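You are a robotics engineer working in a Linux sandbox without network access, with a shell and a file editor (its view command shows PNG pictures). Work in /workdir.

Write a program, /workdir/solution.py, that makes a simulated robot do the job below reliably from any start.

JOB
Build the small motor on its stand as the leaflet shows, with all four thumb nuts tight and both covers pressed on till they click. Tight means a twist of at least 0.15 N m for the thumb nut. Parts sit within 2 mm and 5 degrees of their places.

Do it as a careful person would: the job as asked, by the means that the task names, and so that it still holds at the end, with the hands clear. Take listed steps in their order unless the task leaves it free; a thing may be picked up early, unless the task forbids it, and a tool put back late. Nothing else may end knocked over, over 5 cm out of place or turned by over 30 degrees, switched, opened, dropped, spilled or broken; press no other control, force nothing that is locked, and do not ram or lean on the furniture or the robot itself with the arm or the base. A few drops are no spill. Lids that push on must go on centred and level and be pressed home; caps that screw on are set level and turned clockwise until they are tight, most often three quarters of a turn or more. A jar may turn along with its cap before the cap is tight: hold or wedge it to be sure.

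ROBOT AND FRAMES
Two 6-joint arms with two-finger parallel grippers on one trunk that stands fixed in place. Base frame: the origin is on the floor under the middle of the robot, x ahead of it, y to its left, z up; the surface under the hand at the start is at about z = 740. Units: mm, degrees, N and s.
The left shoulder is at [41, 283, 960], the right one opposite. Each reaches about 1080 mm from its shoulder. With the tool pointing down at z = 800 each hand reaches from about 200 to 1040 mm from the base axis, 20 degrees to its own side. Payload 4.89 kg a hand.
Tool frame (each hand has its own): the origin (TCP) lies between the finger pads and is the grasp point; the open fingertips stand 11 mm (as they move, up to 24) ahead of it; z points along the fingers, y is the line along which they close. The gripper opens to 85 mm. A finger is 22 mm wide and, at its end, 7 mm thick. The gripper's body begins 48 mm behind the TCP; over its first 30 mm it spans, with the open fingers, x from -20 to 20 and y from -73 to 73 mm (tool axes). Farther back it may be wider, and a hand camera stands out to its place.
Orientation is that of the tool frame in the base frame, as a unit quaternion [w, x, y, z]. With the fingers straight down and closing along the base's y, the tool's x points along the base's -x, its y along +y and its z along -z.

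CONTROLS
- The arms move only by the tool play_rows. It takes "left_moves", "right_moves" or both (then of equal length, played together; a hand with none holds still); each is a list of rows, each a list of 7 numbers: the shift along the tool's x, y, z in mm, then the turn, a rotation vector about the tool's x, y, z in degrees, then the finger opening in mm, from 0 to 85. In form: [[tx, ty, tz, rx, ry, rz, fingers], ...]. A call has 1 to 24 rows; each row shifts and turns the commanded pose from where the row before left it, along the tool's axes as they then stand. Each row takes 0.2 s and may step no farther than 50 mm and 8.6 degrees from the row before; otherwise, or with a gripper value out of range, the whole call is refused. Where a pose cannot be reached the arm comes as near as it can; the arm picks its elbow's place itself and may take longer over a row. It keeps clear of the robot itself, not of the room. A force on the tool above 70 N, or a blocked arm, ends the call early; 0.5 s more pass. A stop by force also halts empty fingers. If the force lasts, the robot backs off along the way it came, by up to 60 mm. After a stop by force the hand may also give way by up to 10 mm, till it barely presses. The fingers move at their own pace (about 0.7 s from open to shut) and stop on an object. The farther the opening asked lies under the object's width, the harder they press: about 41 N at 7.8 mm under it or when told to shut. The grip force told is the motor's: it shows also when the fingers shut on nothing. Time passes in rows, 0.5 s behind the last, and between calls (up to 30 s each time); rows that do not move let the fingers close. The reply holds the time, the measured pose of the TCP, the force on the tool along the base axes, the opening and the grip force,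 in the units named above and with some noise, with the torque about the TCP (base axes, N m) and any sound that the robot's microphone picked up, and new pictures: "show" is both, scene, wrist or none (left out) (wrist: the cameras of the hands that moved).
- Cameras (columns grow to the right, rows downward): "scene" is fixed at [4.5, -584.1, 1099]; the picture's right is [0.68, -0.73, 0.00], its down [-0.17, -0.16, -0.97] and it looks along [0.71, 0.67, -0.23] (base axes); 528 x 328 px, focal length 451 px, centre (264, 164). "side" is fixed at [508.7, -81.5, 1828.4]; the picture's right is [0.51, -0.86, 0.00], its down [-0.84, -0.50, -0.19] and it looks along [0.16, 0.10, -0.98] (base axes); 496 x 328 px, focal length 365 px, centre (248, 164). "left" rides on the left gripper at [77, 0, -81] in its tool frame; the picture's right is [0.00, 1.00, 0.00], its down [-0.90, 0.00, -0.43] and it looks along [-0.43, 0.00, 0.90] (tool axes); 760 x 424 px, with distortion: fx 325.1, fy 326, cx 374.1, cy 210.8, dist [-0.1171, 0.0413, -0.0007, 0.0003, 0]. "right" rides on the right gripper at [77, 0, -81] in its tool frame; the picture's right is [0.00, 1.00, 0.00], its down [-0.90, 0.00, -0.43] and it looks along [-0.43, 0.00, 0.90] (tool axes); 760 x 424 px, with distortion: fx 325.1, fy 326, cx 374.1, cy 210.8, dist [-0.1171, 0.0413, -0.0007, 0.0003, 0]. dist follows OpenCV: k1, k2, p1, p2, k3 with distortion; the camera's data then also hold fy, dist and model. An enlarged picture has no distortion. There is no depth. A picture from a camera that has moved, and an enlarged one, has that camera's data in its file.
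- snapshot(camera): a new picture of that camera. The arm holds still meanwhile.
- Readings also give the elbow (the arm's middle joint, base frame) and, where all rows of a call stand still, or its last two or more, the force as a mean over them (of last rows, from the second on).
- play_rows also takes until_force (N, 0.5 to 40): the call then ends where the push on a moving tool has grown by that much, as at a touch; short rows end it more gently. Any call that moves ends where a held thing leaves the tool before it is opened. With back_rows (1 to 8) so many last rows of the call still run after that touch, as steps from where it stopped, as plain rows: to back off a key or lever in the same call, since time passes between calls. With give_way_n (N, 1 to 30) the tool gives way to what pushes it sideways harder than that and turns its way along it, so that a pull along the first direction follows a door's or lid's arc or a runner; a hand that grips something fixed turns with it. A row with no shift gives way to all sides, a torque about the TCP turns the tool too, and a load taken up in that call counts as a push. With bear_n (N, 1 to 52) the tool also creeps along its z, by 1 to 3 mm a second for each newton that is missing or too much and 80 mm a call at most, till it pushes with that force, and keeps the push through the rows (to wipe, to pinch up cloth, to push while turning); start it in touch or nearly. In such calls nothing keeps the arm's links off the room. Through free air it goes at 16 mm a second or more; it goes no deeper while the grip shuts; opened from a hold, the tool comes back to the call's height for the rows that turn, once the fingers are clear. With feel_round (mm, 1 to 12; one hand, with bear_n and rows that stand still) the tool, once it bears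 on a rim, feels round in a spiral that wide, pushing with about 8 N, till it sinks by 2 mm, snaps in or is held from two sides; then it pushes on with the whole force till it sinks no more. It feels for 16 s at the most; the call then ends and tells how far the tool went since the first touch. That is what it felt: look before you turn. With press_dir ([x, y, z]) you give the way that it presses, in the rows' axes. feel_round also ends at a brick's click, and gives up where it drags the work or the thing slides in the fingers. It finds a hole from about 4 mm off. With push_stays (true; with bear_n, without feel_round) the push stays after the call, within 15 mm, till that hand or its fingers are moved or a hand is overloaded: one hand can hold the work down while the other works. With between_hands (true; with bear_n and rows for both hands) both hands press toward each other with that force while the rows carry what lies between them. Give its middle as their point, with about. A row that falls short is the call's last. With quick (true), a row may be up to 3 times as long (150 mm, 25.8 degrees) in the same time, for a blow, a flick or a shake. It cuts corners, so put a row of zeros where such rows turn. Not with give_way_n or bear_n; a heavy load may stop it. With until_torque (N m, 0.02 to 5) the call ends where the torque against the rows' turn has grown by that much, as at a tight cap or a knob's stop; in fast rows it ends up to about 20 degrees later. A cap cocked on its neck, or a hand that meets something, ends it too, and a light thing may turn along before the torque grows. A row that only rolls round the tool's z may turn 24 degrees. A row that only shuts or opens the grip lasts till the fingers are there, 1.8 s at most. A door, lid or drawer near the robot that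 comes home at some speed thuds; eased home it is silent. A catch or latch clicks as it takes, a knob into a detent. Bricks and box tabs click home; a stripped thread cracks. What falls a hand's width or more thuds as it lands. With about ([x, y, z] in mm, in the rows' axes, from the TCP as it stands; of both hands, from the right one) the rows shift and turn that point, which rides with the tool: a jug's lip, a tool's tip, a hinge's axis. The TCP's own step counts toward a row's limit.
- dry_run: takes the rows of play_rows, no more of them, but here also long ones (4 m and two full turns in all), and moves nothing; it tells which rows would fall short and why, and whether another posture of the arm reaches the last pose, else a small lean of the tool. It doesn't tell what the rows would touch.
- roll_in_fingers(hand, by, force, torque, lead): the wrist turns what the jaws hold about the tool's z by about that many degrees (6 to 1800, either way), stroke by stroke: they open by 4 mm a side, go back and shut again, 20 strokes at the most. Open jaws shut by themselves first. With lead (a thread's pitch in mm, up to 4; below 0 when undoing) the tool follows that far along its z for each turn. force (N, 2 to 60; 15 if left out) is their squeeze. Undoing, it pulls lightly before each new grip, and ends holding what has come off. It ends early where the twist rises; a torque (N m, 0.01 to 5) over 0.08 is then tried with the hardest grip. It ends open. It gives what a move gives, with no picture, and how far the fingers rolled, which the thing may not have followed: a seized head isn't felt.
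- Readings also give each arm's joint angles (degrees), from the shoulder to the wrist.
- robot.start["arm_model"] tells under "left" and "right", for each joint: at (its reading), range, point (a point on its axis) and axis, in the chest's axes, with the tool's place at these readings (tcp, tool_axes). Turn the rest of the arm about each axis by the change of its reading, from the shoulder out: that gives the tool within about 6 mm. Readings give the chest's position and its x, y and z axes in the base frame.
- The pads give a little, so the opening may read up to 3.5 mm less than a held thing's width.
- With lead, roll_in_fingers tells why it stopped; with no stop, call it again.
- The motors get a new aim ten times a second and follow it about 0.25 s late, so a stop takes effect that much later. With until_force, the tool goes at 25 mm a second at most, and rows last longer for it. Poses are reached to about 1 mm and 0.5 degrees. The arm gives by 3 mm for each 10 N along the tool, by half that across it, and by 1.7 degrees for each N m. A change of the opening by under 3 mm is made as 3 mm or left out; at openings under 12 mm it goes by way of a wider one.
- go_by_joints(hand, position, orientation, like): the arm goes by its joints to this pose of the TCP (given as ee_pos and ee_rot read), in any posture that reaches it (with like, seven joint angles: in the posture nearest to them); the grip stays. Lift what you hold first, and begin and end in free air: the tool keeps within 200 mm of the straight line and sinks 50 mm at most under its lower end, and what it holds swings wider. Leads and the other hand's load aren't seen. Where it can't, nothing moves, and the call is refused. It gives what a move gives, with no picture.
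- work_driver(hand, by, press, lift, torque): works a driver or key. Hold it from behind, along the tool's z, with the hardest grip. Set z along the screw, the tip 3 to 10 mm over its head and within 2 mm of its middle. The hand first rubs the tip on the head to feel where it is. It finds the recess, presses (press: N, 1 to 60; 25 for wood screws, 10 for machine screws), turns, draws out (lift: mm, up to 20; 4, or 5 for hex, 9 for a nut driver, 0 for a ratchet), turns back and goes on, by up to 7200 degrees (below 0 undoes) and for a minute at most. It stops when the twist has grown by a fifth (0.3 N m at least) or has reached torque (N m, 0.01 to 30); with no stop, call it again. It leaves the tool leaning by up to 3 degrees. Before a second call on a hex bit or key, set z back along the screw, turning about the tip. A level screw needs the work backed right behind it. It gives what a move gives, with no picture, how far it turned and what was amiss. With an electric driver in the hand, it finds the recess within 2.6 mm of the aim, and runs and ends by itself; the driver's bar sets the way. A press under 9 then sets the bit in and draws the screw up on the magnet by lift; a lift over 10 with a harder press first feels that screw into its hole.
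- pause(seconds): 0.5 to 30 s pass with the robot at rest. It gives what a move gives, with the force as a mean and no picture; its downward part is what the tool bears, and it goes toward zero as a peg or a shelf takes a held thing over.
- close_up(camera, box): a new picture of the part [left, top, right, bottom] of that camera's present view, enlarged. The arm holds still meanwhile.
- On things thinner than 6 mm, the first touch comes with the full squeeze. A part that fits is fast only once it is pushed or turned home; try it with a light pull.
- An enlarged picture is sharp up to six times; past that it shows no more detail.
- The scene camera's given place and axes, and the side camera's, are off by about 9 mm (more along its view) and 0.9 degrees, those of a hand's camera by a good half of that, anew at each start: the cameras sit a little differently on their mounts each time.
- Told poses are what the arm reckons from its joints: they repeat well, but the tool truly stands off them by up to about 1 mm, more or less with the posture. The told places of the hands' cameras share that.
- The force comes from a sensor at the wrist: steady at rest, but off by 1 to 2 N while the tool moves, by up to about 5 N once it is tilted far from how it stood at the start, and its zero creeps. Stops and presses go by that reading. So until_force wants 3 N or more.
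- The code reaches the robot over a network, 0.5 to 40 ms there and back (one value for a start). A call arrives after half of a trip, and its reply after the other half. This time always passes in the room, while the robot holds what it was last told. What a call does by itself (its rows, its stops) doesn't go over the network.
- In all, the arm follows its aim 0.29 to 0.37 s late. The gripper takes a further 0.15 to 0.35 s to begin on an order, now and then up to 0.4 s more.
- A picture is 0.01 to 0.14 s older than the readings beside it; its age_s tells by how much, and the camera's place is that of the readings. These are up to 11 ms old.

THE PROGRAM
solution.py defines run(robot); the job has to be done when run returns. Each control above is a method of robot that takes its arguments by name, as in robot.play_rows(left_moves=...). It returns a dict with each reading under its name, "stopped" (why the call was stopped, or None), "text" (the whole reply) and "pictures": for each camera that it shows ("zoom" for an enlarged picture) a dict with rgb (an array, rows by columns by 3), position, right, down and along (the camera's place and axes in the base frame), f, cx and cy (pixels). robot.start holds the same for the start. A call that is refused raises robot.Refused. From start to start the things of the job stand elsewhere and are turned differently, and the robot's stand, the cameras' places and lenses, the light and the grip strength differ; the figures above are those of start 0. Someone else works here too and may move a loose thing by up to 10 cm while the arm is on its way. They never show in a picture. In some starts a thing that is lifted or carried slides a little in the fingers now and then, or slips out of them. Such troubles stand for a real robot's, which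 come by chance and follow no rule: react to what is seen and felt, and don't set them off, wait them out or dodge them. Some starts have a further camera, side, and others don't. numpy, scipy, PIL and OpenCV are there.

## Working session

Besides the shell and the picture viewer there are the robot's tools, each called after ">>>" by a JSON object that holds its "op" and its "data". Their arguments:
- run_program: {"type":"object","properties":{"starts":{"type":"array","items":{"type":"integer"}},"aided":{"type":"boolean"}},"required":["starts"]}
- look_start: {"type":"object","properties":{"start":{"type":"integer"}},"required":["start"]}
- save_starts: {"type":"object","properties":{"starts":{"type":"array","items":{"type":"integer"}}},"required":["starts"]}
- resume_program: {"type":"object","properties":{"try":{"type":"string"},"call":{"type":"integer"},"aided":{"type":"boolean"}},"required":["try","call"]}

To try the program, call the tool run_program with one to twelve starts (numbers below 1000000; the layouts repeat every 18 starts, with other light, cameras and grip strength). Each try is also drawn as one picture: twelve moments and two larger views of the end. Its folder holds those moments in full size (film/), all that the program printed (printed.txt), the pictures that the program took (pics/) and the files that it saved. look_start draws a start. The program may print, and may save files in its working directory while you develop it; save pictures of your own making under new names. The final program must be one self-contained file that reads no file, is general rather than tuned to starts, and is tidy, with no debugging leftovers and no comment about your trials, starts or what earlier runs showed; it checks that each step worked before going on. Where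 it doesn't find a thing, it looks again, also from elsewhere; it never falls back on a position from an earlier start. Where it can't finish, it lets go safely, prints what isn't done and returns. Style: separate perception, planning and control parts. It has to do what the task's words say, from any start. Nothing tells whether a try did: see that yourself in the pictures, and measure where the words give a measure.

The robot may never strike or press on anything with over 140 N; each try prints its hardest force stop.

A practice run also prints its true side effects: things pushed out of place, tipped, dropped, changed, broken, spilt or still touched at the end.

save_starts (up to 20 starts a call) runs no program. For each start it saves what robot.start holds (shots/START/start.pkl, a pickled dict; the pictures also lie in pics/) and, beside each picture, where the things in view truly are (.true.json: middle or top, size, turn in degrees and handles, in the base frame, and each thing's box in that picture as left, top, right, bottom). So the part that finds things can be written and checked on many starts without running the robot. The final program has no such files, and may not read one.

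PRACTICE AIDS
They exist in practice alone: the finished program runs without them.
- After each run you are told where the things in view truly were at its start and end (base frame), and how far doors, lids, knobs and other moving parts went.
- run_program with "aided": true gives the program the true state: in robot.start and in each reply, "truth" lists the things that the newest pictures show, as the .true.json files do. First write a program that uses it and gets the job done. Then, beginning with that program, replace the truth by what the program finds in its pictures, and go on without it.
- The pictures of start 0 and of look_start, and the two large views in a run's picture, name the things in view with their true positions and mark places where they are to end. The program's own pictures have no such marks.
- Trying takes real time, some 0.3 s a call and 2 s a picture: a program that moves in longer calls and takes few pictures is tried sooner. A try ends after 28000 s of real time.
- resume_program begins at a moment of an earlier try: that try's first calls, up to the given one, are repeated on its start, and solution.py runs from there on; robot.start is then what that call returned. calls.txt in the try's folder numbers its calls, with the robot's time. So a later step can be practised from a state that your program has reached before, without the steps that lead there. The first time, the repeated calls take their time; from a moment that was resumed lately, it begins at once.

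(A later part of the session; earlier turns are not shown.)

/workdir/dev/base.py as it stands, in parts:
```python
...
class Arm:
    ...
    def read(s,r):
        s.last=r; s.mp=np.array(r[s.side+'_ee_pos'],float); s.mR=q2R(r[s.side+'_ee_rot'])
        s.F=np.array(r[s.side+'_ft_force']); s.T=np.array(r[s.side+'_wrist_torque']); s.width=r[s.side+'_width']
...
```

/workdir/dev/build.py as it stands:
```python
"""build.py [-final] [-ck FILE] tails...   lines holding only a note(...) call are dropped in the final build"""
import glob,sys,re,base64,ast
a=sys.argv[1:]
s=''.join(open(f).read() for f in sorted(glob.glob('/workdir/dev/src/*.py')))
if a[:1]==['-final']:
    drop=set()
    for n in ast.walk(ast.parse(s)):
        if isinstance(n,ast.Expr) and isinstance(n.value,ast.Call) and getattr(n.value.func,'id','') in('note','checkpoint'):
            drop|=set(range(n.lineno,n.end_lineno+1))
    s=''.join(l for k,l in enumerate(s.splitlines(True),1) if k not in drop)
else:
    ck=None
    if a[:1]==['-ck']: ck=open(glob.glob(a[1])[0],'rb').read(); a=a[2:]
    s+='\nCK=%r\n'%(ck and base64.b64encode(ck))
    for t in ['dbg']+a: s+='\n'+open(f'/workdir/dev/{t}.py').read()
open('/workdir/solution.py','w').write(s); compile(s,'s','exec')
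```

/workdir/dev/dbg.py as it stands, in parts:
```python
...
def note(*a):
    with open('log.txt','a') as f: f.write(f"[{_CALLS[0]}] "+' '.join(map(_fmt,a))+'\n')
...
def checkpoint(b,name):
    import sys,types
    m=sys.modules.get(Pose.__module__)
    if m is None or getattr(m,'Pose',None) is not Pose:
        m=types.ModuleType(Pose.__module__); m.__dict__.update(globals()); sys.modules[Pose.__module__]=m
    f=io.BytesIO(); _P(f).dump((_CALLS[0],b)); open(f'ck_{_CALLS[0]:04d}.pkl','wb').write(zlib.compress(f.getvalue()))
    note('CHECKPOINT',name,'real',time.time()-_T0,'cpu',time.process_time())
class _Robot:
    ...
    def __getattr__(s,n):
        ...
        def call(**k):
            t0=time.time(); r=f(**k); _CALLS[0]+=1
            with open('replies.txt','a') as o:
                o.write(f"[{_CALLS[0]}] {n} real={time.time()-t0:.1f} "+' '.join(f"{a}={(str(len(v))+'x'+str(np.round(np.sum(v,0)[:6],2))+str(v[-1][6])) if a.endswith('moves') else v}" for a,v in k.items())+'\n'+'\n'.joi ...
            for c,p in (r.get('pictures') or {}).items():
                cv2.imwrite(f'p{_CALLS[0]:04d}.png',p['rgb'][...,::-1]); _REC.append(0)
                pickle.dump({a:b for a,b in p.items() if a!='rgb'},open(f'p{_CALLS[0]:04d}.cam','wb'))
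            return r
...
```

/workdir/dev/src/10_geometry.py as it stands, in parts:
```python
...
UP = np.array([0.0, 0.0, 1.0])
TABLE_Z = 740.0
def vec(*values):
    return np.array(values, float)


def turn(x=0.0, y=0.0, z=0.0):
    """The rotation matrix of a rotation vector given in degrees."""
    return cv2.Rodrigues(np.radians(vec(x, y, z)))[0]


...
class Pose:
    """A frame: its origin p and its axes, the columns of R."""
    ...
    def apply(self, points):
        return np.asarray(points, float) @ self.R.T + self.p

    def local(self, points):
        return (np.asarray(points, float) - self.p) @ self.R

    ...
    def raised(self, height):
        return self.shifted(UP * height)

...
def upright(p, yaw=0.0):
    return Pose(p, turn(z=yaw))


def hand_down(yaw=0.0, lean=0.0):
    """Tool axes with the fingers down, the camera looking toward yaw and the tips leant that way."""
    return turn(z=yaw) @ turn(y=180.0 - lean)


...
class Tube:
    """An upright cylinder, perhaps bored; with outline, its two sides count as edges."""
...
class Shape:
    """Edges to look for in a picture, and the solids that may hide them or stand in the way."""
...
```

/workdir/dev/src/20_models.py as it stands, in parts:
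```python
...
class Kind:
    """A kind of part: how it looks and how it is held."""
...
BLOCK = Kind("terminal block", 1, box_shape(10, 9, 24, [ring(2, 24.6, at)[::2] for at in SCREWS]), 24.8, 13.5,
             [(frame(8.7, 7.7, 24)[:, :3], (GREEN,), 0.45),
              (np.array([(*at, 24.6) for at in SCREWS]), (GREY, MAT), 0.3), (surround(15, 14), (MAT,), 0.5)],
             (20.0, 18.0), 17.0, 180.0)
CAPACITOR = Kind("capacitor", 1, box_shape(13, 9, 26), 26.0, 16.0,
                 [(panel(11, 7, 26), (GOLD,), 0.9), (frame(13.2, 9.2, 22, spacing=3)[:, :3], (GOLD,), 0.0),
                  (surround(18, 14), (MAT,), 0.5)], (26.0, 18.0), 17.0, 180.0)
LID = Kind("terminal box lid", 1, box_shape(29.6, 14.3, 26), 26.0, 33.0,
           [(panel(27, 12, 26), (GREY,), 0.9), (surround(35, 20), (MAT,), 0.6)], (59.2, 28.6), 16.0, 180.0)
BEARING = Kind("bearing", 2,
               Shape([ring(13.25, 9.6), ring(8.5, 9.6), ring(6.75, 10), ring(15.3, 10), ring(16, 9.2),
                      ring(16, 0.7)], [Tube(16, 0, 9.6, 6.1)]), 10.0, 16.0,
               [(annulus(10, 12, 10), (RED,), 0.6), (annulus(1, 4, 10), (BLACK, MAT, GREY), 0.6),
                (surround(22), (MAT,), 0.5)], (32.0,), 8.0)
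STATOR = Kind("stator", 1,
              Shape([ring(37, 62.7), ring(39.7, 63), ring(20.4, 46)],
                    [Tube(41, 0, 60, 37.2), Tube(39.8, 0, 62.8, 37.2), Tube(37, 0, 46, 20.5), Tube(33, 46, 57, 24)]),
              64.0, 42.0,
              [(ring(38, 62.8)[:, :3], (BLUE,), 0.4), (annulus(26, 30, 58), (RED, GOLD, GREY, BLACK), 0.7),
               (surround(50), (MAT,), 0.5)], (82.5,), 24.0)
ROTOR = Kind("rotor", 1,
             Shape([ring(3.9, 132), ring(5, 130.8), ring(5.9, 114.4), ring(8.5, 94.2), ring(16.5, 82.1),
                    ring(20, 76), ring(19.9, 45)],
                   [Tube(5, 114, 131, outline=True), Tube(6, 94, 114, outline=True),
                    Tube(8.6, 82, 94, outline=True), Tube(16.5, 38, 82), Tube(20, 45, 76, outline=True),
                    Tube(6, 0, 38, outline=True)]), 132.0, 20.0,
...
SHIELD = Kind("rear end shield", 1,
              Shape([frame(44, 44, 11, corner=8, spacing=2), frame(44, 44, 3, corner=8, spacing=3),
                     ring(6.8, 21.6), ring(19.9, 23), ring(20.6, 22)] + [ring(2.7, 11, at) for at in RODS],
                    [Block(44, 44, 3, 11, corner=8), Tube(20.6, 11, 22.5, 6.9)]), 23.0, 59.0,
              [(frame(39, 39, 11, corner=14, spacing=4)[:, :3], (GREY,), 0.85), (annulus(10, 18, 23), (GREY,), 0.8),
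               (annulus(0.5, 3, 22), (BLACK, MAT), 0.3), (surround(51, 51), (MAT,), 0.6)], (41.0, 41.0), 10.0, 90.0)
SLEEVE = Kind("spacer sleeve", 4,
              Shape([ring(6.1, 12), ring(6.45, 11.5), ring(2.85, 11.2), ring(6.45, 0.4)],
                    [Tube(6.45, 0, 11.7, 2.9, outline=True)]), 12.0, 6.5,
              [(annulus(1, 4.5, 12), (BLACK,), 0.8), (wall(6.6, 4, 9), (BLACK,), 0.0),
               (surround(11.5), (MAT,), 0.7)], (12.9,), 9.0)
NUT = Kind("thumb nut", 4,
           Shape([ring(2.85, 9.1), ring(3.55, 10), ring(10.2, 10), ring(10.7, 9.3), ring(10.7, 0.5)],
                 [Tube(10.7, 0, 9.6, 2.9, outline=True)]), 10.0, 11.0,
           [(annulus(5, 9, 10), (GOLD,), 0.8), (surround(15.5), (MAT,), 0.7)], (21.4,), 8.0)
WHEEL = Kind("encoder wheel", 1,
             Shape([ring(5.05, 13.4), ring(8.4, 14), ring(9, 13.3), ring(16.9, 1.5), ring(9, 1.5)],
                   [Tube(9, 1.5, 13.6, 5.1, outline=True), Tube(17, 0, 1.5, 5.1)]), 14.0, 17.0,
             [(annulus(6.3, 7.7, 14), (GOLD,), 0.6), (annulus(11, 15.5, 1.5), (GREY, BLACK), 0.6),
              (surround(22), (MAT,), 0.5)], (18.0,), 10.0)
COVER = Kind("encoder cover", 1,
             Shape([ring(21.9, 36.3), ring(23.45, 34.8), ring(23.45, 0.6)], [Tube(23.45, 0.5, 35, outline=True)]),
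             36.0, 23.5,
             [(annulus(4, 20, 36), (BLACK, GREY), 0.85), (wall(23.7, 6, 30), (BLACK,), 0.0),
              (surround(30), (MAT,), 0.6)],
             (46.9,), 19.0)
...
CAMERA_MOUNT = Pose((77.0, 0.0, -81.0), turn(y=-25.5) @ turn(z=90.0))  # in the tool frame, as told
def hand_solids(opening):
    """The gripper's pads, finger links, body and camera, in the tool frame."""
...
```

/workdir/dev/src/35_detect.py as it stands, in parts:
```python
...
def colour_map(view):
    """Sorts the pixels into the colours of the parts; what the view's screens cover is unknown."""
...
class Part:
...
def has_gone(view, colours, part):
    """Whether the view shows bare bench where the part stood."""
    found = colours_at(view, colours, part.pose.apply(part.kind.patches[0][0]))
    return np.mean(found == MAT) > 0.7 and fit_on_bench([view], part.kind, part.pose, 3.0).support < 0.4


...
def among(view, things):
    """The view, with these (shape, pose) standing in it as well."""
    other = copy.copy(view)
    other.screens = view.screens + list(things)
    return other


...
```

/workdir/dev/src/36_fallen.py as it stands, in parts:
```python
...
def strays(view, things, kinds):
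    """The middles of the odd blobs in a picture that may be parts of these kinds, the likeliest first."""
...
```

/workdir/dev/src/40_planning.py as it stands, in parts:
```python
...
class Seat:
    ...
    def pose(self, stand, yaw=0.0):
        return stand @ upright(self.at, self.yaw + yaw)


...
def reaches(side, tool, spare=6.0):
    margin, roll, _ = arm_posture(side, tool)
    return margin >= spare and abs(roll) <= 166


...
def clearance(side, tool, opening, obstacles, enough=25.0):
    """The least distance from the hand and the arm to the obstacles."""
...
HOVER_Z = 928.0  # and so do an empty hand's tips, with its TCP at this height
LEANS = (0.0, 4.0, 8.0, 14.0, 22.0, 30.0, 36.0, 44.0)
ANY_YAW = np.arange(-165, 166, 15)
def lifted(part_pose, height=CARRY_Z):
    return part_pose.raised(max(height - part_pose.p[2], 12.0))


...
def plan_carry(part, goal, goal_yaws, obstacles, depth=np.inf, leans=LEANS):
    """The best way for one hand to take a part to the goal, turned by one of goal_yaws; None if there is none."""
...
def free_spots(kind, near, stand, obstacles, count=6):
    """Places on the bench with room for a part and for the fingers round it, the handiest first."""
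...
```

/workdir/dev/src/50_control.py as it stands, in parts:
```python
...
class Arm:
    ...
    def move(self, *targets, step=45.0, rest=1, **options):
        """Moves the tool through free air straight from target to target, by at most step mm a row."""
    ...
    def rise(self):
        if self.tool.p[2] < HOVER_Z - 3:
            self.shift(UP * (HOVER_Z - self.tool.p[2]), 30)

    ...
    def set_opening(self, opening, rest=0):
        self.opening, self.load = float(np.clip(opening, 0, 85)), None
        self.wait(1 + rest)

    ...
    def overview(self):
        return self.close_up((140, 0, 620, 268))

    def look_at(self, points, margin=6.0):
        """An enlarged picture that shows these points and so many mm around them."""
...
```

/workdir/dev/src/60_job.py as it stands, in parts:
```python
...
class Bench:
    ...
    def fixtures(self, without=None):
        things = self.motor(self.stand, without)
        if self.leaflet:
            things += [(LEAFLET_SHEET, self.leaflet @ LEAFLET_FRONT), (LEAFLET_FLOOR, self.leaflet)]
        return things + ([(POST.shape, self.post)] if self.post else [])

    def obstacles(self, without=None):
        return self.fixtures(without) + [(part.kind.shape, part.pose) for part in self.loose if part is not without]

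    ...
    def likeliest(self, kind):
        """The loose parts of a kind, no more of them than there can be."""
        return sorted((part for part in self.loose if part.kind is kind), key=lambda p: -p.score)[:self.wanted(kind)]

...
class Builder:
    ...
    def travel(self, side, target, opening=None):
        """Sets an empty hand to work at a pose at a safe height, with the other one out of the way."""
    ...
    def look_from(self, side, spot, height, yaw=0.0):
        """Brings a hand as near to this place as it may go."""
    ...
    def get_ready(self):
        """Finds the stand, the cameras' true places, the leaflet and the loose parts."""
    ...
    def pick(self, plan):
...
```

View /workdir/v/m.png

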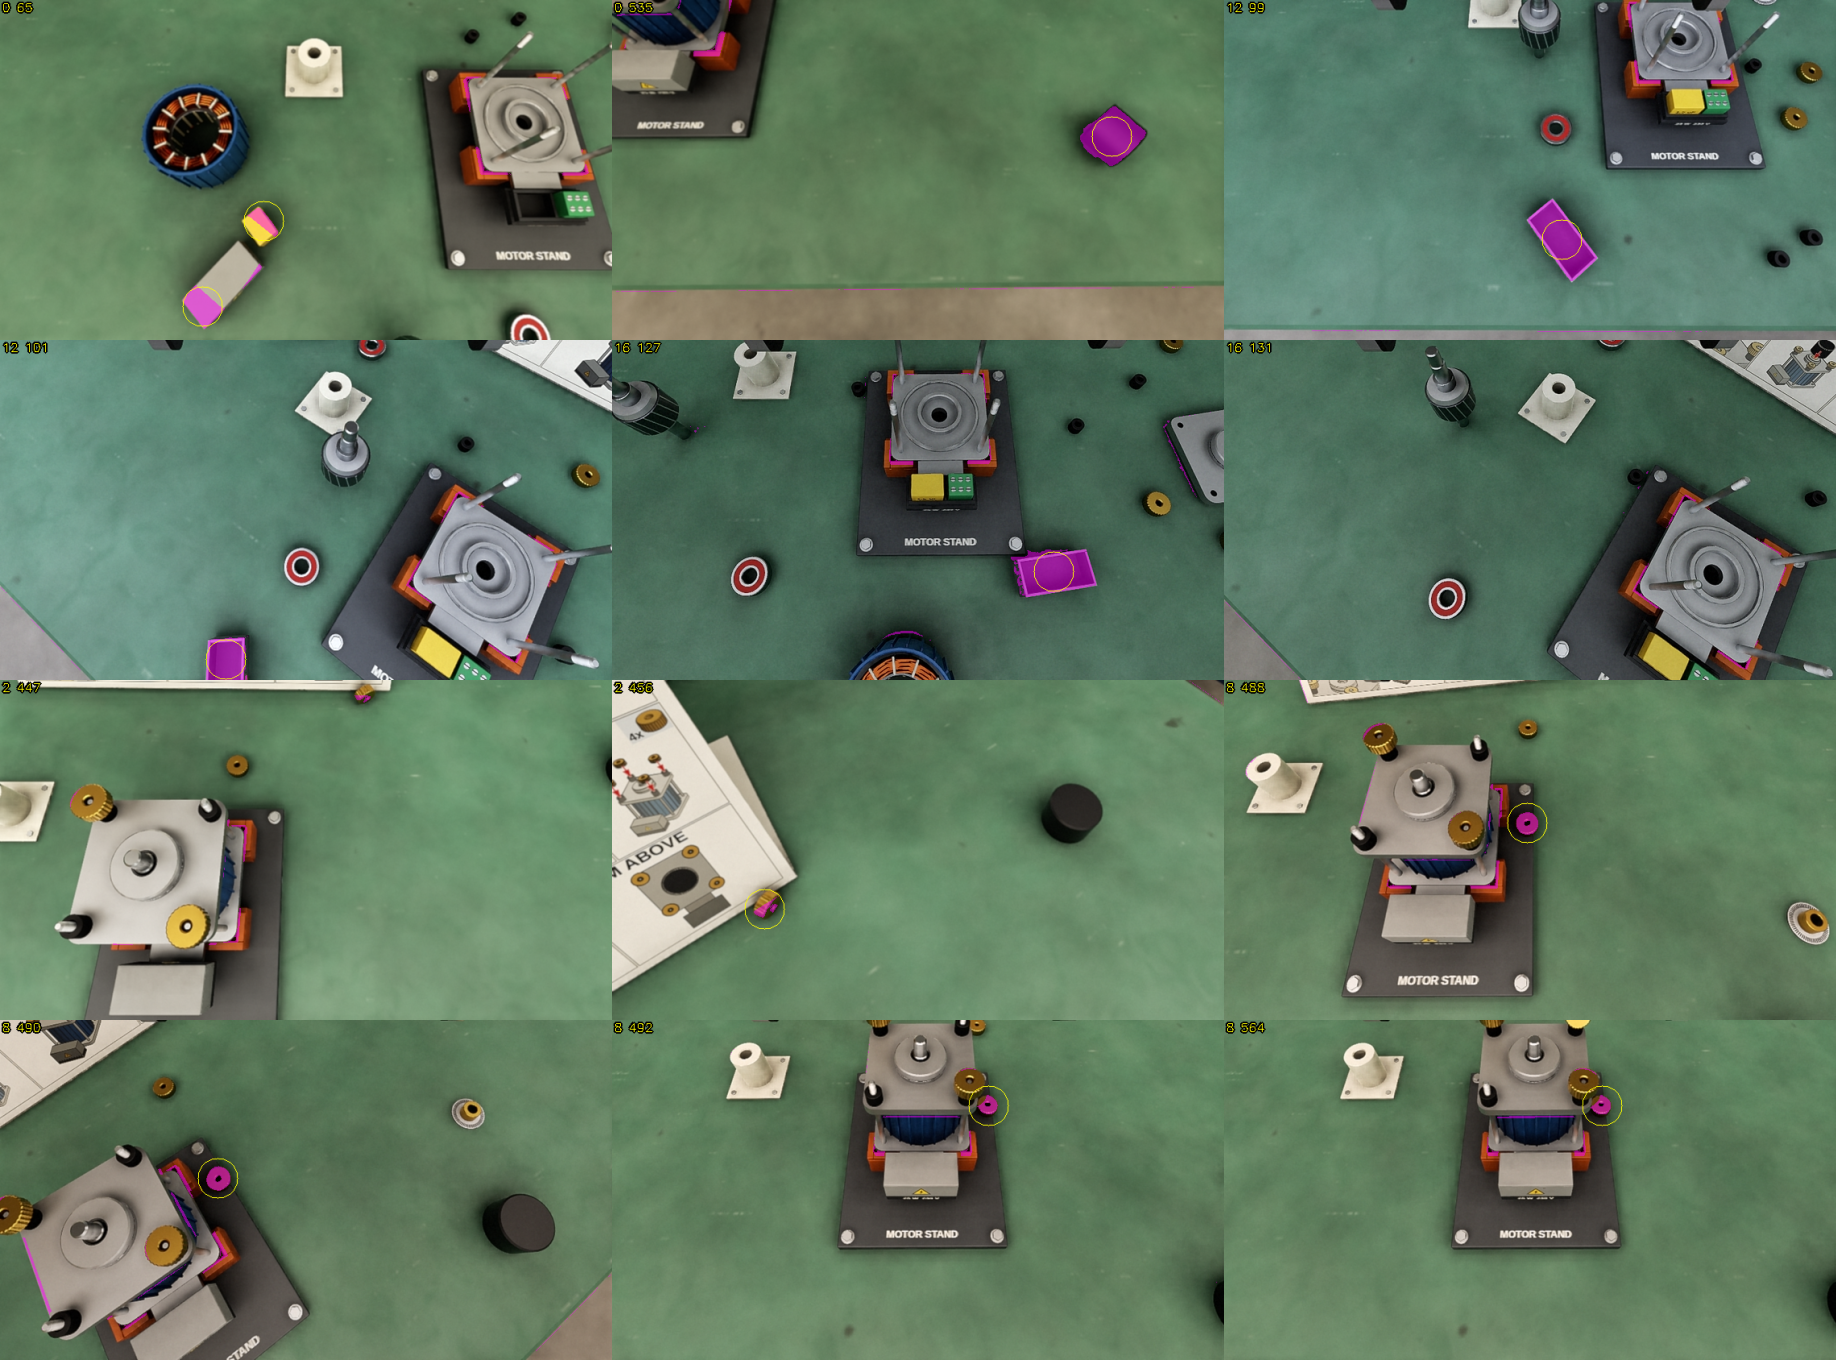

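```bash
cd /workdir; cat >> dev/src/40_planning.py <<'E'


def plan_view(side, point, bearings, obstacles):
    """A pose of the open hand from which its camera sees a point slantwise, along one of these bearings."""
    hand = Shape([], hand_solids(85.0)[:9])
    for bearing, distance, aside in itertools.product(bearings, (200.0, 150.0), (0, 75, -75, 45, -45)):
        eye = point - turn(z=bearing) @ (distance, 0, 0)
        R = hand_down(bearing + aside)
        tool = Pose((*(eye - R @ CAMERA_MOUNT.p)[:2], max(HOVER_Z, point[2] + 130)), R)
        if abs(bearing + aside) < 125 and reaches(side, tool, 10) and clearance(side, tool, 85, obstacles) > 12:
            sight = np.linspace(point + UP * 4, tool.apply(CAMERA_MOUNT.p), 80)[3:-8]
            if all(shape.distance(pose.local(sight)).min() > 4 for shape, pose in obstacles + [(hand, tool)]):
                return tool
    return None
E
python - <<'E'
p='/workdir/dev/dbg.py'; s=open(p).read()
s=s.replace("""                pickle.dump({a:b for a,b in p.items() if a!='rgb'},open(""","""                pickle.dump({**{a:b for a,b in p.items() if a!='rgb'},'truth':r.get('truth')},open(""")
open(p,'w').write(s)
E
cat > dev/x7.py <<'E'
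def look_about(b,middle,size):
    side='left' if middle[1]>b.bench.stand.p[1]-60 else 'right'
    n=[]
    for bearings in ((0,25,-25),(120,95,70,45),(-120,-95,-70,-45)):
        tool=plan_view(side,middle,bearings,b.bench.obstacles())
        if tool:
            b.travel(side,tool,85.0).look_at(middle+size*np.vstack([np.eye(3),-np.eye(3)]),10); n.append(_CALLS[0])
    return n
def main(b):
    b.get_ready(); bench=b.bench
    rng=np.random.default_rng(int(bench.stand.p[0]*1000)%100000)
    order=[ROTOR,LID,COVER,BLOCK,CAPACITOR,WHEEL,SLEEVE,NUT,SLEEVE,BEARING,NUT,SHIELD,STATOR]
    for kind in order:
        try:
            plans=[]
            for part in bench.likeliest(kind):
                for spot in free_spots(kind,vec(bench.stand.p[0]-60,part.pose.p[1],TABLE_Z),bench.stand,bench.obstacles(part),3):
                    if spot.p[0]>600: plans.append(plan_carry(part,spot,ANY_YAW[1::2],bench.obstacles(part),leans=LEANS[:5]))
                if any(plans): break
            plan=min(filter(None,plans),key=lambda p:p.cost,default=None)
            if not plan: continue
            b.pick(plan); arm=b.arm; grip=plan.grip
            at=plan.goal.p
            try:
                high=grip.tool(lifted(plan.goal,rng.uniform(800,900) if kind not in(STATOR,SHIELD,ROTOR) else 790))
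                arm.move(grip.tool(lifted(arm.tool@grip.held)),grip.tool(lifted(plan.goal)),step=30)
                lean=rng.uniform(35,55)*(-1 if rng.random()<.5 and at[0]<720 else .8); yaw=rng.uniform(-70,70)
                for k in range(5):
                    t=Pose(high.p,hand_down(yaw,lean))
                    if reaches(arm.side,t) and clearance(arm.side,t,85,bench.obstacles())>15: arm.move(t.raised(max(HOVER_Z-t.p[2],0)),t); break
                    yaw=rng.uniform(-70,70); lean=abs(lean)*.8
                arm.set_opening(85,rest=3)
            except Trouble as e: note('TROUBLE',e); at=arm.tool.p
            arm.rise()
            for dx,dy,yaw in ((0,0,0),(0,170,30),(0,-170,-30),(-130,0,0)):
                v=b.look_from(arm.side,at+(dx,dy,0),1030,yaw).overview(); n0=_CALLS[0]
                bench.loose=[p for p in bench.loose if not p.kind.count or not has_gone(among(v,bench.fixtures()),colour_map(among(v,bench.fixtures())),p)]
                S=strays(v,bench.obstacles(),[kind])
                if S: break
            if not S: note('NOT FOUND',kind); continue
            m=min(S,key=lambda p:np.linalg.norm((p-at)[:2]))
            checkpoint(b,'data')
            n=look_about(b,m,0.9*kind.bulk)
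            note('DATA',kind.name,'|',n0,'|',*n,'|',*m)
            r=max(kind.bulk*.75,75 if kind is ROTOR else 0)
            bench.loose.append(Part(Kind('blob',0,Shape([],[Tube(r,0,kind.bulk)]),kind.bulk,r,[],(),0),upright((*m[:2],TABLE_Z))))
        except Trouble as e:
            note('TROUBLE',kind,e); b.arm.set_opening(min(b.arm.width+10,85)); b.arm.rise()
E
python dev/build.py x7
```

```text
(no output)
```

>>> {"op": "run_program", "data": {"starts": [0,1,3,5,7,8,9,10,11,13,16,17], "aided": true}}

```text
start 0: the program ran to its end; ended at 486 s after 271 calls; force stops 0; side effects: wm terminals on the floor; picture: runs/021_start0/film.png
truly, at the start (base frame, mm): ball bearing middle [567.0, -41.0, 745.0], turned 26.0 degrees; finned stator middle [737.0, 394.0, 772.0], turned -17.0 degrees; motor rotor middle [570.0, 223.0, 806.0], turned -127.0 degrees; ball bearing middle [582.0, 116.0, 745.0], turned -163.0 degrees; rear end shield middle [839.0, -100.0, 751.0], turned -90.0 degrees; spacer sleeve middle [808.0, -314.0, 746.0], turned 121.0 degrees; spacer sleeve middle [862.0, 113.0, 746.0], turned -128.0 degrees; spacer sleeve middle [885.0, 56.0, 746.0], turned 59.0 degrees; spacer sleeve middle [533.0, 57.0, 746.0], turned 161.0 degrees; encoder wheel middle [682.0, -260.0, 747.0], turned -139.0 degrees; run capacitor middle [727.0, 309.0, 753.0], turned -89.0 degrees; terminal block middle [700.0, 269.0, 752.0], turned -19.0 degrees; thumb nut middle [644.0, -133.0, 745.0], turned 153.0 degrees; thumb nut middle [644.0, -86.0, 745.0], turned 78.0 degrees; thumb nut middle [630.0, -176.0, 745.0], turned -109.0 degrees; thumb nut middle [731.0, -155.0, 745.0], turned -176.0 degrees
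truly, at the end (base frame, mm): ball bearing middle [567.0, -41.0, 745.0], turned 26.0 degrees; finned stator middle [731.0, 532.0, 772.0], turned 1.0 degrees; motor rotor middle [530.0, 376.0, 759.0], turned -57.0 degrees; ball bearing middle [772.0, 2.0, 745.0], turned -104.0 degrees; rear end shield middle [775.0, -97.0, 751.0], turned -160.0 degrees; spacer sleeve middle [808.0, -314.0, 746.0], turned 121.0 degrees; spacer sleeve middle [896.0, -58.0, 746.0], turned 23.0 degrees; spacer sleeve middle [885.0, 56.0, 746.0], turned 59.0 degrees; spacer sleeve middle [932.0, -152.0, 746.0], turned 180.0 degrees; encoder wheel middle [539.0, -338.0, 747.0], turned -136.0 degrees; run capacitor middle [727.0, 309.0, 753.0], turned -89.0 degrees; terminal block middle [798.0, -1048.0, 10.0], turned 80.0 degrees; thumb nut middle [644.0, -133.0, 745.0], turned 153.0 degrees; thumb nut middle [840.0, -23.0, 745.0], turned -153.0 degrees; thumb nut middle [630.0, -176.0, 745.0], turned -109.0 degrees; thumb nut middle [692.0, -222.0, 745.0], turned -176.0 degrees

start 1: the program ran to its end; ended at 480 s after 271 calls; force stops 0; side effects: none; picture: runs/021_start1/film.png
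truly, at the start (base frame, mm): ball bearing middle [731.0, -44.0, 745.0], turned -51.0 degrees; finned stator middle [901.0, 454.0, 772.0], turned -106.0 degrees; motor rotor middle [772.0, 476.0, 806.0], turned -133.0 degrees; ball bearing middle [725.0, 296.0, 745.0], turned 51.0 degrees; rear end shield middle [809.0, -190.0, 751.0], turned -88.0 degrees; spacer sleeve middle [886.0, -39.0, 746.0], turned 146.0 degrees; spacer sleeve middle [557.0, -211.0, 746.0], turned 170.0 degrees; spacer sleeve middle [630.0, -205.0, 746.0], turned 152.0 degrees; spacer sleeve middle [606.0, -103.0, 746.0], turned 160.0 degrees; encoder wheel middle [636.0, -260.0, 747.0], turned 109.0 degrees; run capacitor middle [612.0, 3.0, 753.0], turned 74.0 degrees; terminal block middle [586.0, 113.0, 752.0], turned -165.0 degrees; thumb nut middle [891.0, 225.0, 745.0], turned 84.0 degrees; thumb nut middle [788.0, -85.0, 745.0], turned -164.0 degrees; thumb nut middle [730.0, 220.0, 745.0], turned -50.0 degrees; thumb nut middle [668.0, -57.0, 745.0], turned -84.0 degrees
truly, at the end (base frame, mm):

start 3: the program ran to its end; ended at 475 s after 264 calls; force stops 0; side effects: wm spacer0 on the floor; picture: runs/021_start3/film.png
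truly, at the start (base frame, mm): ball bearing middle [851.0, 176.0, 745.0], turned -174.0 degrees; finned stator middle [713.0, 445.0, 772.0], turned -70.0 degrees; motor rotor middle [630.0, 157.0, 806.0], turned -119.0 degrees; ball bearing middle [567.0, 67.0, 745.0], turned 165.0 degrees; rear end shield middle [810.0, -204.0, 751.0], turned -23.0 degrees; spacer sleeve middle [732.0, -117.0, 746.0], turned 101.0 degrees; spacer sleeve middle [598.0, -40.0, 746.0], turned -38.0 degrees; spacer sleeve middle [681.0, 157.0, 746.0], turned -95.0 degrees; spacer sleeve middle [577.0, -221.0, 746.0], turned 154.0 degrees; encoder wheel middle [777.0, -79.0, 747.0], turned 147.0 degrees; run capacitor middle [582.0, -96.0, 753.0], turned -137.0 degrees; terminal block middle [595.0, 383.0, 752.0], turned 130.0 degrees; thumb nut middle [716.0, 199.0, 745.0], turned -74.0 degrees; thumb nut middle [736.0, -380.0, 745.0], turned 125.0 degrees; thumb nut middle [692.0, -117.0, 745.0], turned -50.0 degrees; thumb nut middle [735.0, -296.0, 745.0], turned -61.0 degrees
truly, at the end (base frame, mm):

start 5: the program ran to its end; ended at 533 s after 303 calls; force stops 0; side effects: wm nut0 on the floor; picture: runs/021_start5/film.png
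truly, at the start (base frame, mm): ball bearing middle [779.0, 327.0, 745.0], turned 71.0 degrees; finned stator middle [853.0, 475.0, 772.0], turned -99.0 degrees; motor rotor middle [688.0, 282.0, 806.0], turned 162.0 degrees; ball bearing middle [626.0, 221.0, 745.0], turned -20.0 degrees; rear end shield middle [883.0, -153.0, 751.0], turned 84.0 degrees; spacer sleeve middle [936.0, 32.0, 746.0], turned -161.0 degrees; spacer sleeve middle [833.0, 188.0, 746.0], turned -52.0 degrees; spacer sleeve middle [691.0, -198.0, 746.0], turned -78.0 degrees; encoder wheel middle [619.0, -293.0, 747.0], turned 15.0 degrees; run capacitor middle [744.0, 269.0, 753.0], turned -108.0 degrees; terminal block middle [629.0, 51.0, 752.0], turned -160.0 degrees; thumb nut middle [647.0, -86.0, 745.0], turned -25.0 degrees; thumb nut middle [720.0, -274.0, 745.0], turned 158.0 degrees; thumb nut middle [720.0, -112.0, 745.0], turned 44.0 degrees; thumb nut middle [703.0, -45.0, 745.0], turned 108.0 degrees; encoder cover middle [617.0, -14.0, 758.0], turned -17.0 degrees
truly, at the end (base frame, mm):

start 7: the program ran to its end; ended at 519 s after 287 calls; force stops 0; side effects: wm capacitor on the floor; picture: runs/021_start7/film.png
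truly, at the start (base frame, mm): ball bearing middle [650.0, 569.0, 745.0], turned 162.0 degrees; finned stator middle [798.0, 486.0, 772.0], turned 84.0 degrees; motor rotor middle [752.0, 287.0, 806.0], turned 169.0 degrees; ball bearing middle [652.0, -46.0, 745.0], turned 84.0 degrees; rear end shield middle [777.0, -49.0, 751.0], turned -143.0 degrees; spacer sleeve middle [575.0, -208.0, 746.0], turned -83.0 degrees; spacer sleeve middle [626.0, -242.0, 746.0], turned 2.0 degrees; spacer sleeve middle [937.0, -82.0, 746.0], turned -80.0 degrees; spacer sleeve middle [832.0, 46.0, 746.0], turned -84.0 degrees; encoder wheel middle [559.0, 77.0, 747.0], turned -28.0 degrees; run capacitor middle [580.0, 327.0, 753.0], turned -151.0 degrees; terminal block middle [637.0, 342.0, 752.0], turned 89.0 degrees; thumb nut middle [685.0, -91.0, 745.0], turned -78.0 degrees; thumb nut middle [580.0, -38.0, 745.0], turned 31.0 degrees; thumb nut middle [576.0, 138.0, 745.0], turned -151.0 degrees; thumb nut middle [831.0, -177.0, 745.0], turned 67.0 degrees
truly, at the end (base frame, mm):

start 8: the program ran to its end; ended at 473 s after 262 calls; force stops 0; side effects: none; picture: runs/021_start8/film.png
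truly, at the start (base frame, mm): ball bearing middle [976.0, 85.0, 745.0], turned -103.0 degrees; finned stator middle [687.0, 132.0, 772.0], turned -163.0 degrees; motor rotor middle [969.0, 181.0, 806.0], turned 140.0 degrees; ball bearing middle [809.0, -27.0, 745.0], turned 147.0 degrees; rear end shield middle [905.0, -90.0, 751.0], turned -95.0 degrees; spacer sleeve middle [976.0, -110.0, 746.0], turned -152.0 degrees; spacer sleeve middle [858.0, 233.0, 746.0], turned -180.0 degrees; spacer sleeve middle [739.0, -15.0, 746.0], turned 48.0 degrees; spacer sleeve middle [679.0, 42.0, 746.0], turned -171.0 degrees; encoder wheel middle [784.0, -216.0, 747.0], turned -95.0 degrees; run capacitor middle [813.0, 249.0, 753.0], turned -175.0 degrees; terminal block middle [733.0, 349.0, 752.0], turned 176.0 degrees; thumb nut middle [861.0, -173.0, 745.0], turned 94.0 degrees; thumb nut middle [778.0, -117.0, 745.0], turned 135.0 degrees; thumb nut middle [994.0, 32.0, 745.0], turned -132.0 degrees; thumb nut middle [820.0, -334.0, 745.0], turned -83.0 degrees
truly, at the end (base frame, mm): ball bearing middle [976.0, 85.0, 745.0], turned -103.0 degrees; finned stator middle [686.0, 124.0, 772.0], turned -168.0 degrees; motor rotor middle [772.0, 222.0, 760.0], turned -151.0 degrees; ball bearing middle [814.0, -25.0, 745.0], turned 143.0 degrees; rear end shield middle [956.0, -270.0, 751.0], turned -117.0 degrees; spacer sleeve middle [706.0, -246.0, 746.0], turned 2.0 degrees; spacer sleeve middle [858.0, 233.0, 746.0], turned -180.0 degrees; spacer sleeve middle [739.0, -15.0, 746.0], turned 48.0 degrees; spacer sleeve middle [628.0, -6.0, 746.0], turned -5.0 degrees; encoder wheel middle [626.0, -196.0, 747.0], turned -114.0 degrees; run capacitor middle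 [813.0, 249.0, 753.0], turned -175.0 degrees; terminal block middle [913.0, 725.0, 750.0], turned 83.0 degrees; thumb nut middle [827.0, -182.0, 745.0], turned -157.0 degrees; thumb nut middle [778.0, -117.0, 745.0], turned 135.0 degrees; thumb nut middle [994.0, 32.0, 745.0], turned -132.0 degrees; thumb nut middle [856.0, -336.0, 745.0], turned -117.0 degrees

start 9: the program ran to its end; ended at 504 s after 279 calls; force stops 0; side effects: wm wheel on the floor; picture: runs/021_start9/film.png
truly, at the start (base frame, mm): ball bearing middle [732.0, 369.0, 745.0], turned -41.0 degrees; finned stator middle [945.0, 408.0, 772.0], turned -23.0 degrees; motor rotor middle [795.0, 359.0, 806.0], turned 165.0 degrees; ball bearing middle [905.0, 215.0, 745.0], turned -58.0 degrees; rear end shield middle [957.0, -241.0, 751.0], turned 105.0 degrees; spacer sleeve middle [981.0, 80.0, 746.0], turned 97.0 degrees; spacer sleeve middle [695.0, -182.0, 746.0], turned -178.0 degrees; spacer sleeve middle [665.0, -10.0, 746.0], turned 45.0 degrees; spacer sleeve middle [617.0, 112.0, 746.0], turned 131.0 degrees; encoder wheel middle [717.0, -50.0, 747.0], turned -61.0 degrees; run capacitor middle [780.0, 436.0, 753.0], turned -178.0 degrees; terminal block middle [754.0, 269.0, 752.0], turned 131.0 degrees; thumb nut middle [676.0, 255.0, 745.0], turned 160.0 degrees; thumb nut middle [769.0, -142.0, 745.0], turned -129.0 degrees; thumb nut middle [947.0, 8.0, 745.0], turned 153.0 degrees; thumb nut middle [792.0, -191.0, 745.0], turned 133.0 degrees
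truly, at the end (base frame, mm): ball bearing middle [732.0, 369.0, 745.0], turned -41.0 degrees; finned stator middle [557.0, 518.0, 772.0], turned -115.0 degrees; motor rotor middle [743.0, 326.0, 760.0], turned 73.0 degrees; ball bearing middle [562.0, 335.0, 745.0], turned 10.0 degrees; rear end shield middle [682.0, -295.0, 751.0], turned 39.0 degrees; spacer sleeve middle [768.0, -15.0, 746.0], turned 56.0 degrees; spacer sleeve middle [653.0, -133.0, 746.0], turned -138.0 degrees; spacer sleeve middle [665.0, -10.0, 746.0], turned 45.0 degrees; spacer sleeve middle [617.0, 112.0, 746.0], turned 131.0 degrees; encoder wheel middle [536.0, -68.0, 7.0], turned -86.0 degrees; run capacitor middle [1025.0, 507.0, 749.0], turned 136.0 degrees; terminal block middle [754.0, 269.0, 752.0], turned 131.0 degrees; thumb nut middle [647.0, 170.0, 745.0], turned 158.0 degrees; thumb nut middle [769.0, -142.0, 745.0], turned -129.0 degrees; thumb nut middle [947.0, 8.0, 745.0], turned 153.0 degrees; thumb nut middle [903.0, -324.0, 745.0], turned 14.0 degrees

start 10: the program ran to its end; ended at 402 s after 228 calls; force stops 0; side effects: none; picture: runs/021_start10/film.png
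truly, at the start (base frame, mm): ball bearing middle [762.0, 310.0, 745.0], turned -147.0 degrees; finned stator middle [785.0, 464.0, 772.0], turned 0.0 degrees; motor rotor middle [668.0, 211.0, 806.0], turned -114.0 degrees; ball bearing middle [538.0, 87.0, 745.0], turned 91.0 degrees; rear end shield middle [870.0, -288.0, 751.0], turned -106.0 degrees; spacer sleeve middle [599.0, 178.0, 746.0], turned 72.0 degrees; spacer sleeve middle [525.0, -341.0, 746.0], turned -48.0 degrees; spacer sleeve middle [559.0, -139.0, 746.0], turned -82.0 degrees; spacer sleeve middle [643.0, -151.0, 746.0], turned -43.0 degrees; encoder wheel middle [727.0, -128.0, 747.0], turned -109.0 degrees; run capacitor middle [647.0, 354.0, 753.0], turned -33.0 degrees; terminal block middle [495.0, 132.0, 752.0], turned 43.0 degrees; thumb nut middle [580.0, -94.0, 745.0], turned 51.0 degrees; thumb nut middle [819.0, 131.0, 745.0], turned -119.0 degrees; thumb nut middle [655.0, -240.0, 745.0], turned 28.0 degrees; thumb nut middle [648.0, -101.0, 745.0], turned -140.0 degrees
truly, at the end (base frame, mm):

start 11: the program ran to its end; ended at 529 s after 297 calls; force stops 0; side effects: none; picture: runs/021_start11/film.png
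truly, at the start (base frame, mm): ball bearing middle [886.0, 183.0, 745.0], turned -34.0 degrees; finned stator middle [817.0, 428.0, 772.0], turned 158.0 degrees; motor rotor middle [714.0, 210.0, 806.0], turned 81.0 degrees; ball bearing middle [590.0, 11.0, 745.0], turned -131.0 degrees; rear end shield middle [837.0, -203.0, 751.0], turned -122.0 degrees; spacer sleeve middle [668.0, -216.0, 746.0], turned 79.0 degrees; spacer sleeve middle [585.0, -152.0, 746.0], turned 7.0 degrees; spacer sleeve middle [714.0, -250.0, 746.0], turned 128.0 degrees; encoder wheel middle [845.0, 38.0, 747.0], turned -178.0 degrees; run capacitor middle [604.0, -81.0, 753.0], turned 78.0 degrees; terminal block middle [565.0, 475.0, 752.0], turned 80.0 degrees; thumb nut middle [883.0, 103.0, 745.0], turned 137.0 degrees; thumb nut middle [692.0, -90.0, 745.0], turned 137.0 degrees; thumb nut middle [653.0, -329.0, 745.0], turned 2.0 degrees; thumb nut middle [697.0, -316.0, 745.0], turned 138.0 degrees; encoder cover middle [607.0, -258.0, 758.0], turned -41.0 degrees
truly, at the end (base frame, mm):

start 13: the program ran to its end; ended at 461 s after 260 calls; force stops 0; side effects: none; picture: runs/021_start13/film.png
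truly, at the start (base frame, mm): ball bearing middle [629.0, 282.0, 745.0], turned -156.0 degrees; finned stator middle [662.0, 456.0, 772.0], turned 118.0 degrees; motor rotor middle [734.0, 252.0, 806.0], turned -63.0 degrees; ball bearing middle [898.0, 149.0, 745.0], turned 76.0 degrees; rear end shield middle [814.0, -79.0, 751.0], turned 176.0 degrees; spacer sleeve middle [591.0, -207.0, 746.0], turned 129.0 degrees; spacer sleeve middle [777.0, -157.0, 746.0], turned 75.0 degrees; spacer sleeve middle [557.0, -5.0, 746.0], turned -83.0 degrees; spacer sleeve middle [893.0, -93.0, 746.0], turned 105.0 degrees; encoder wheel middle [543.0, -202.0, 747.0], turned 178.0 degrees; run capacitor middle [575.0, -48.0, 753.0], turned -56.0 degrees; terminal block middle [631.0, 336.0, 752.0], turned 5.0 degrees; thumb nut middle [922.0, 26.0, 745.0], turned -128.0 degrees; thumb nut middle [725.0, -166.0, 745.0], turned -133.0 degrees; thumb nut middle [599.0, 230.0, 745.0], turned 132.0 degrees; thumb nut middle [914.0, -198.0, 745.0], turned 39.0 degrees
truly, at the end (base frame, mm): ball bearing middle [601.0, 341.0, 745.0], turned 102.0 degrees; finned stator middle [662.0, 457.0, 772.0], turned 118.0 degrees; motor rotor middle [612.0, 408.0, 760.0], turned 57.0 degrees; ball bearing middle [898.0, 149.0, 745.0], turned 76.0 degrees; rear end shield middle [705.0, -283.0, 751.0], turned 173.0 degrees; spacer sleeve middle [591.0, -207.0, 746.0], turned 129.0 degrees; spacer sleeve middle [777.0, -157.0, 746.0], turned 75.0 degrees; spacer sleeve middle [637.0, -49.0, 746.0], turned -169.0 degrees; spacer sleeve middle [700.0, -77.0, 746.0], turned -106.0 degrees; encoder wheel middle [686.0, -126.0, 747.0], turned -180.0 degrees; run capacitor middle [759.0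, -372.0, 753.0], turned -57.0 degrees; terminal block middle [524.0, 325.0, 752.0], turned -59.0 degrees; thumb nut middle [662.0, 248.0, 745.0], turned -65.0 degrees; thumb nut middle [725.0, -166.0, 745.0], turned -133.0 degrees; thumb nut middle [599.0, 230.0, 745.0], turned 132.0 degrees; thumb nut middle [789.0, -272.0, 745.0], turned 158.0 degrees

start 16: the program ran to its end; ended at 515 s after 291 calls; force stops 0; side effects: wm spacer0 on the floor; picture: runs/021_start16/film.png
truly, at the start (base frame, mm): ball bearing middle [1029.0, 237.0, 745.0], turned 148.0 degrees; finned stator middle [627.0, 81.0, 772.0], turned 53.0 degrees; motor rotor middle [850.0, 311.0, 806.0], turned -47.0 degrees; ball bearing middle [714.0, 215.0, 745.0], turned -115.0 degrees; rear end shield middle [822.0, -235.0, 751.0], turned -81.0 degrees; spacer sleeve middle [976.0, -14.0, 746.0], turned 152.0 degrees; spacer sleeve middle [898.0, 135.0, 746.0], turned 166.0 degrees; spacer sleeve middle [905.0, -168.0, 746.0], turned -5.0 degrees; encoder wheel middle [676.0, -344.0, 747.0], turned -149.0 degrees; run capacitor middle [682.0, 333.0, 753.0], turned -4.0 degrees; terminal block middle [778.0, 203.0, 752.0], turned 52.0 degrees; thumb nut middle [774.0, -153.0, 745.0], turned -119.0 degrees; thumb nut middle [956.0, -219.0, 745.0], turned -92.0 degrees; thumb nut middle [729.0, -335.0, 745.0], turned 84.0 degrees; thumb nut middle [739.0, -215.0, 745.0], turned 23.0 degrees; encoder cover middle [1020.0, -328.0, 758.0], turned 115.0 degrees
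truly, at the end (base frame, mm):

start 17: the program ran to its end; ended at 485 s after 276 calls; force stops 0; side effects: none; picture: runs/021_start17/film.png
truly, at the start (base frame, mm): ball bearing middle [703.0, 551.0, 745.0], turned 120.0 degrees; finned stator middle [921.0, 559.0, 772.0], turned -65.0 degrees; motor rotor middle [977.0, 233.0, 806.0], turned 67.0 degrees; ball bearing middle [758.0, 569.0, 745.0], turned 178.0 degrees; rear end shield middle [872.0, 38.0, 751.0], turned -178.0 degrees; spacer sleeve middle [648.0, 273.0, 746.0], turned -169.0 degrees; spacer sleeve middle [755.0, -161.0, 746.0], turned 2.0 degrees; spacer sleeve middle [746.0, -63.0, 746.0], turned 75.0 degrees; spacer sleeve middle [872.0, -73.0, 746.0], turned 154.0 degrees; encoder wheel middle [648.0, -159.0, 747.0], turned 136.0 degrees; run capacitor middle [668.0, 391.0, 753.0], turned 65.0 degrees; terminal block middle [775.0, 329.0, 752.0], turned 142.0 degrees; thumb nut middle [718.0, 85.0, 745.0], turned 170.0 degrees; thumb nut middle [675.0, 4.0, 745.0], turned 157.0 degrees; thumb nut middle [958.0, 103.0, 745.0], turned -86.0 degrees; thumb nut middle [868.0, -116.0, 745.0], turned 180.0 degrees
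truly, at the end (base frame, mm): ball bearing middle [836.0, 331.0, 745.0], turned -142.0 degrees; finned stator middle [953.0, 469.0, 772.0], turned -127.0 degrees; motor rotor middle [661.0, 462.0, 760.0], turned 98.0 degrees; ball bearing middle [758.0, 569.0, 745.0], turned 178.0 degrees; rear end shield middle [941.0, -9.0, 751.0], turned -169.0 degrees; spacer sleeve middle [648.0, 273.0, 746.0], turned -169.0 degrees; spacer sleeve middle [673.0, -101.0, 746.0], turned -95.0 degrees; spacer sleeve middle [746.0, -63.0, 746.0], turned 75.0 degrees; spacer sleeve middle [610.0, -167.0, 746.0], turned 165.0 degrees; encoder wheel middle [729.0, -116.0, 747.0], turned 137.0 degrees; run capacitor middle [668.0, 391.0, 753.0], turned 65.0 degrees; terminal block middle [846.0, 483.0, 752.0], turned 47.0 degrees; thumb nut middle [716.0, 123.0, 745.0], turned -134.0 degrees; thumb nut middle [788.0, -176.0, 745.0], turned 55.0 degrees; thumb nut middle [958.0, 103.0, 745.0], turned -86.0 degrees; thumb nut middle [868.0, -116.0, 745.0], turned 180.0 degrees
```

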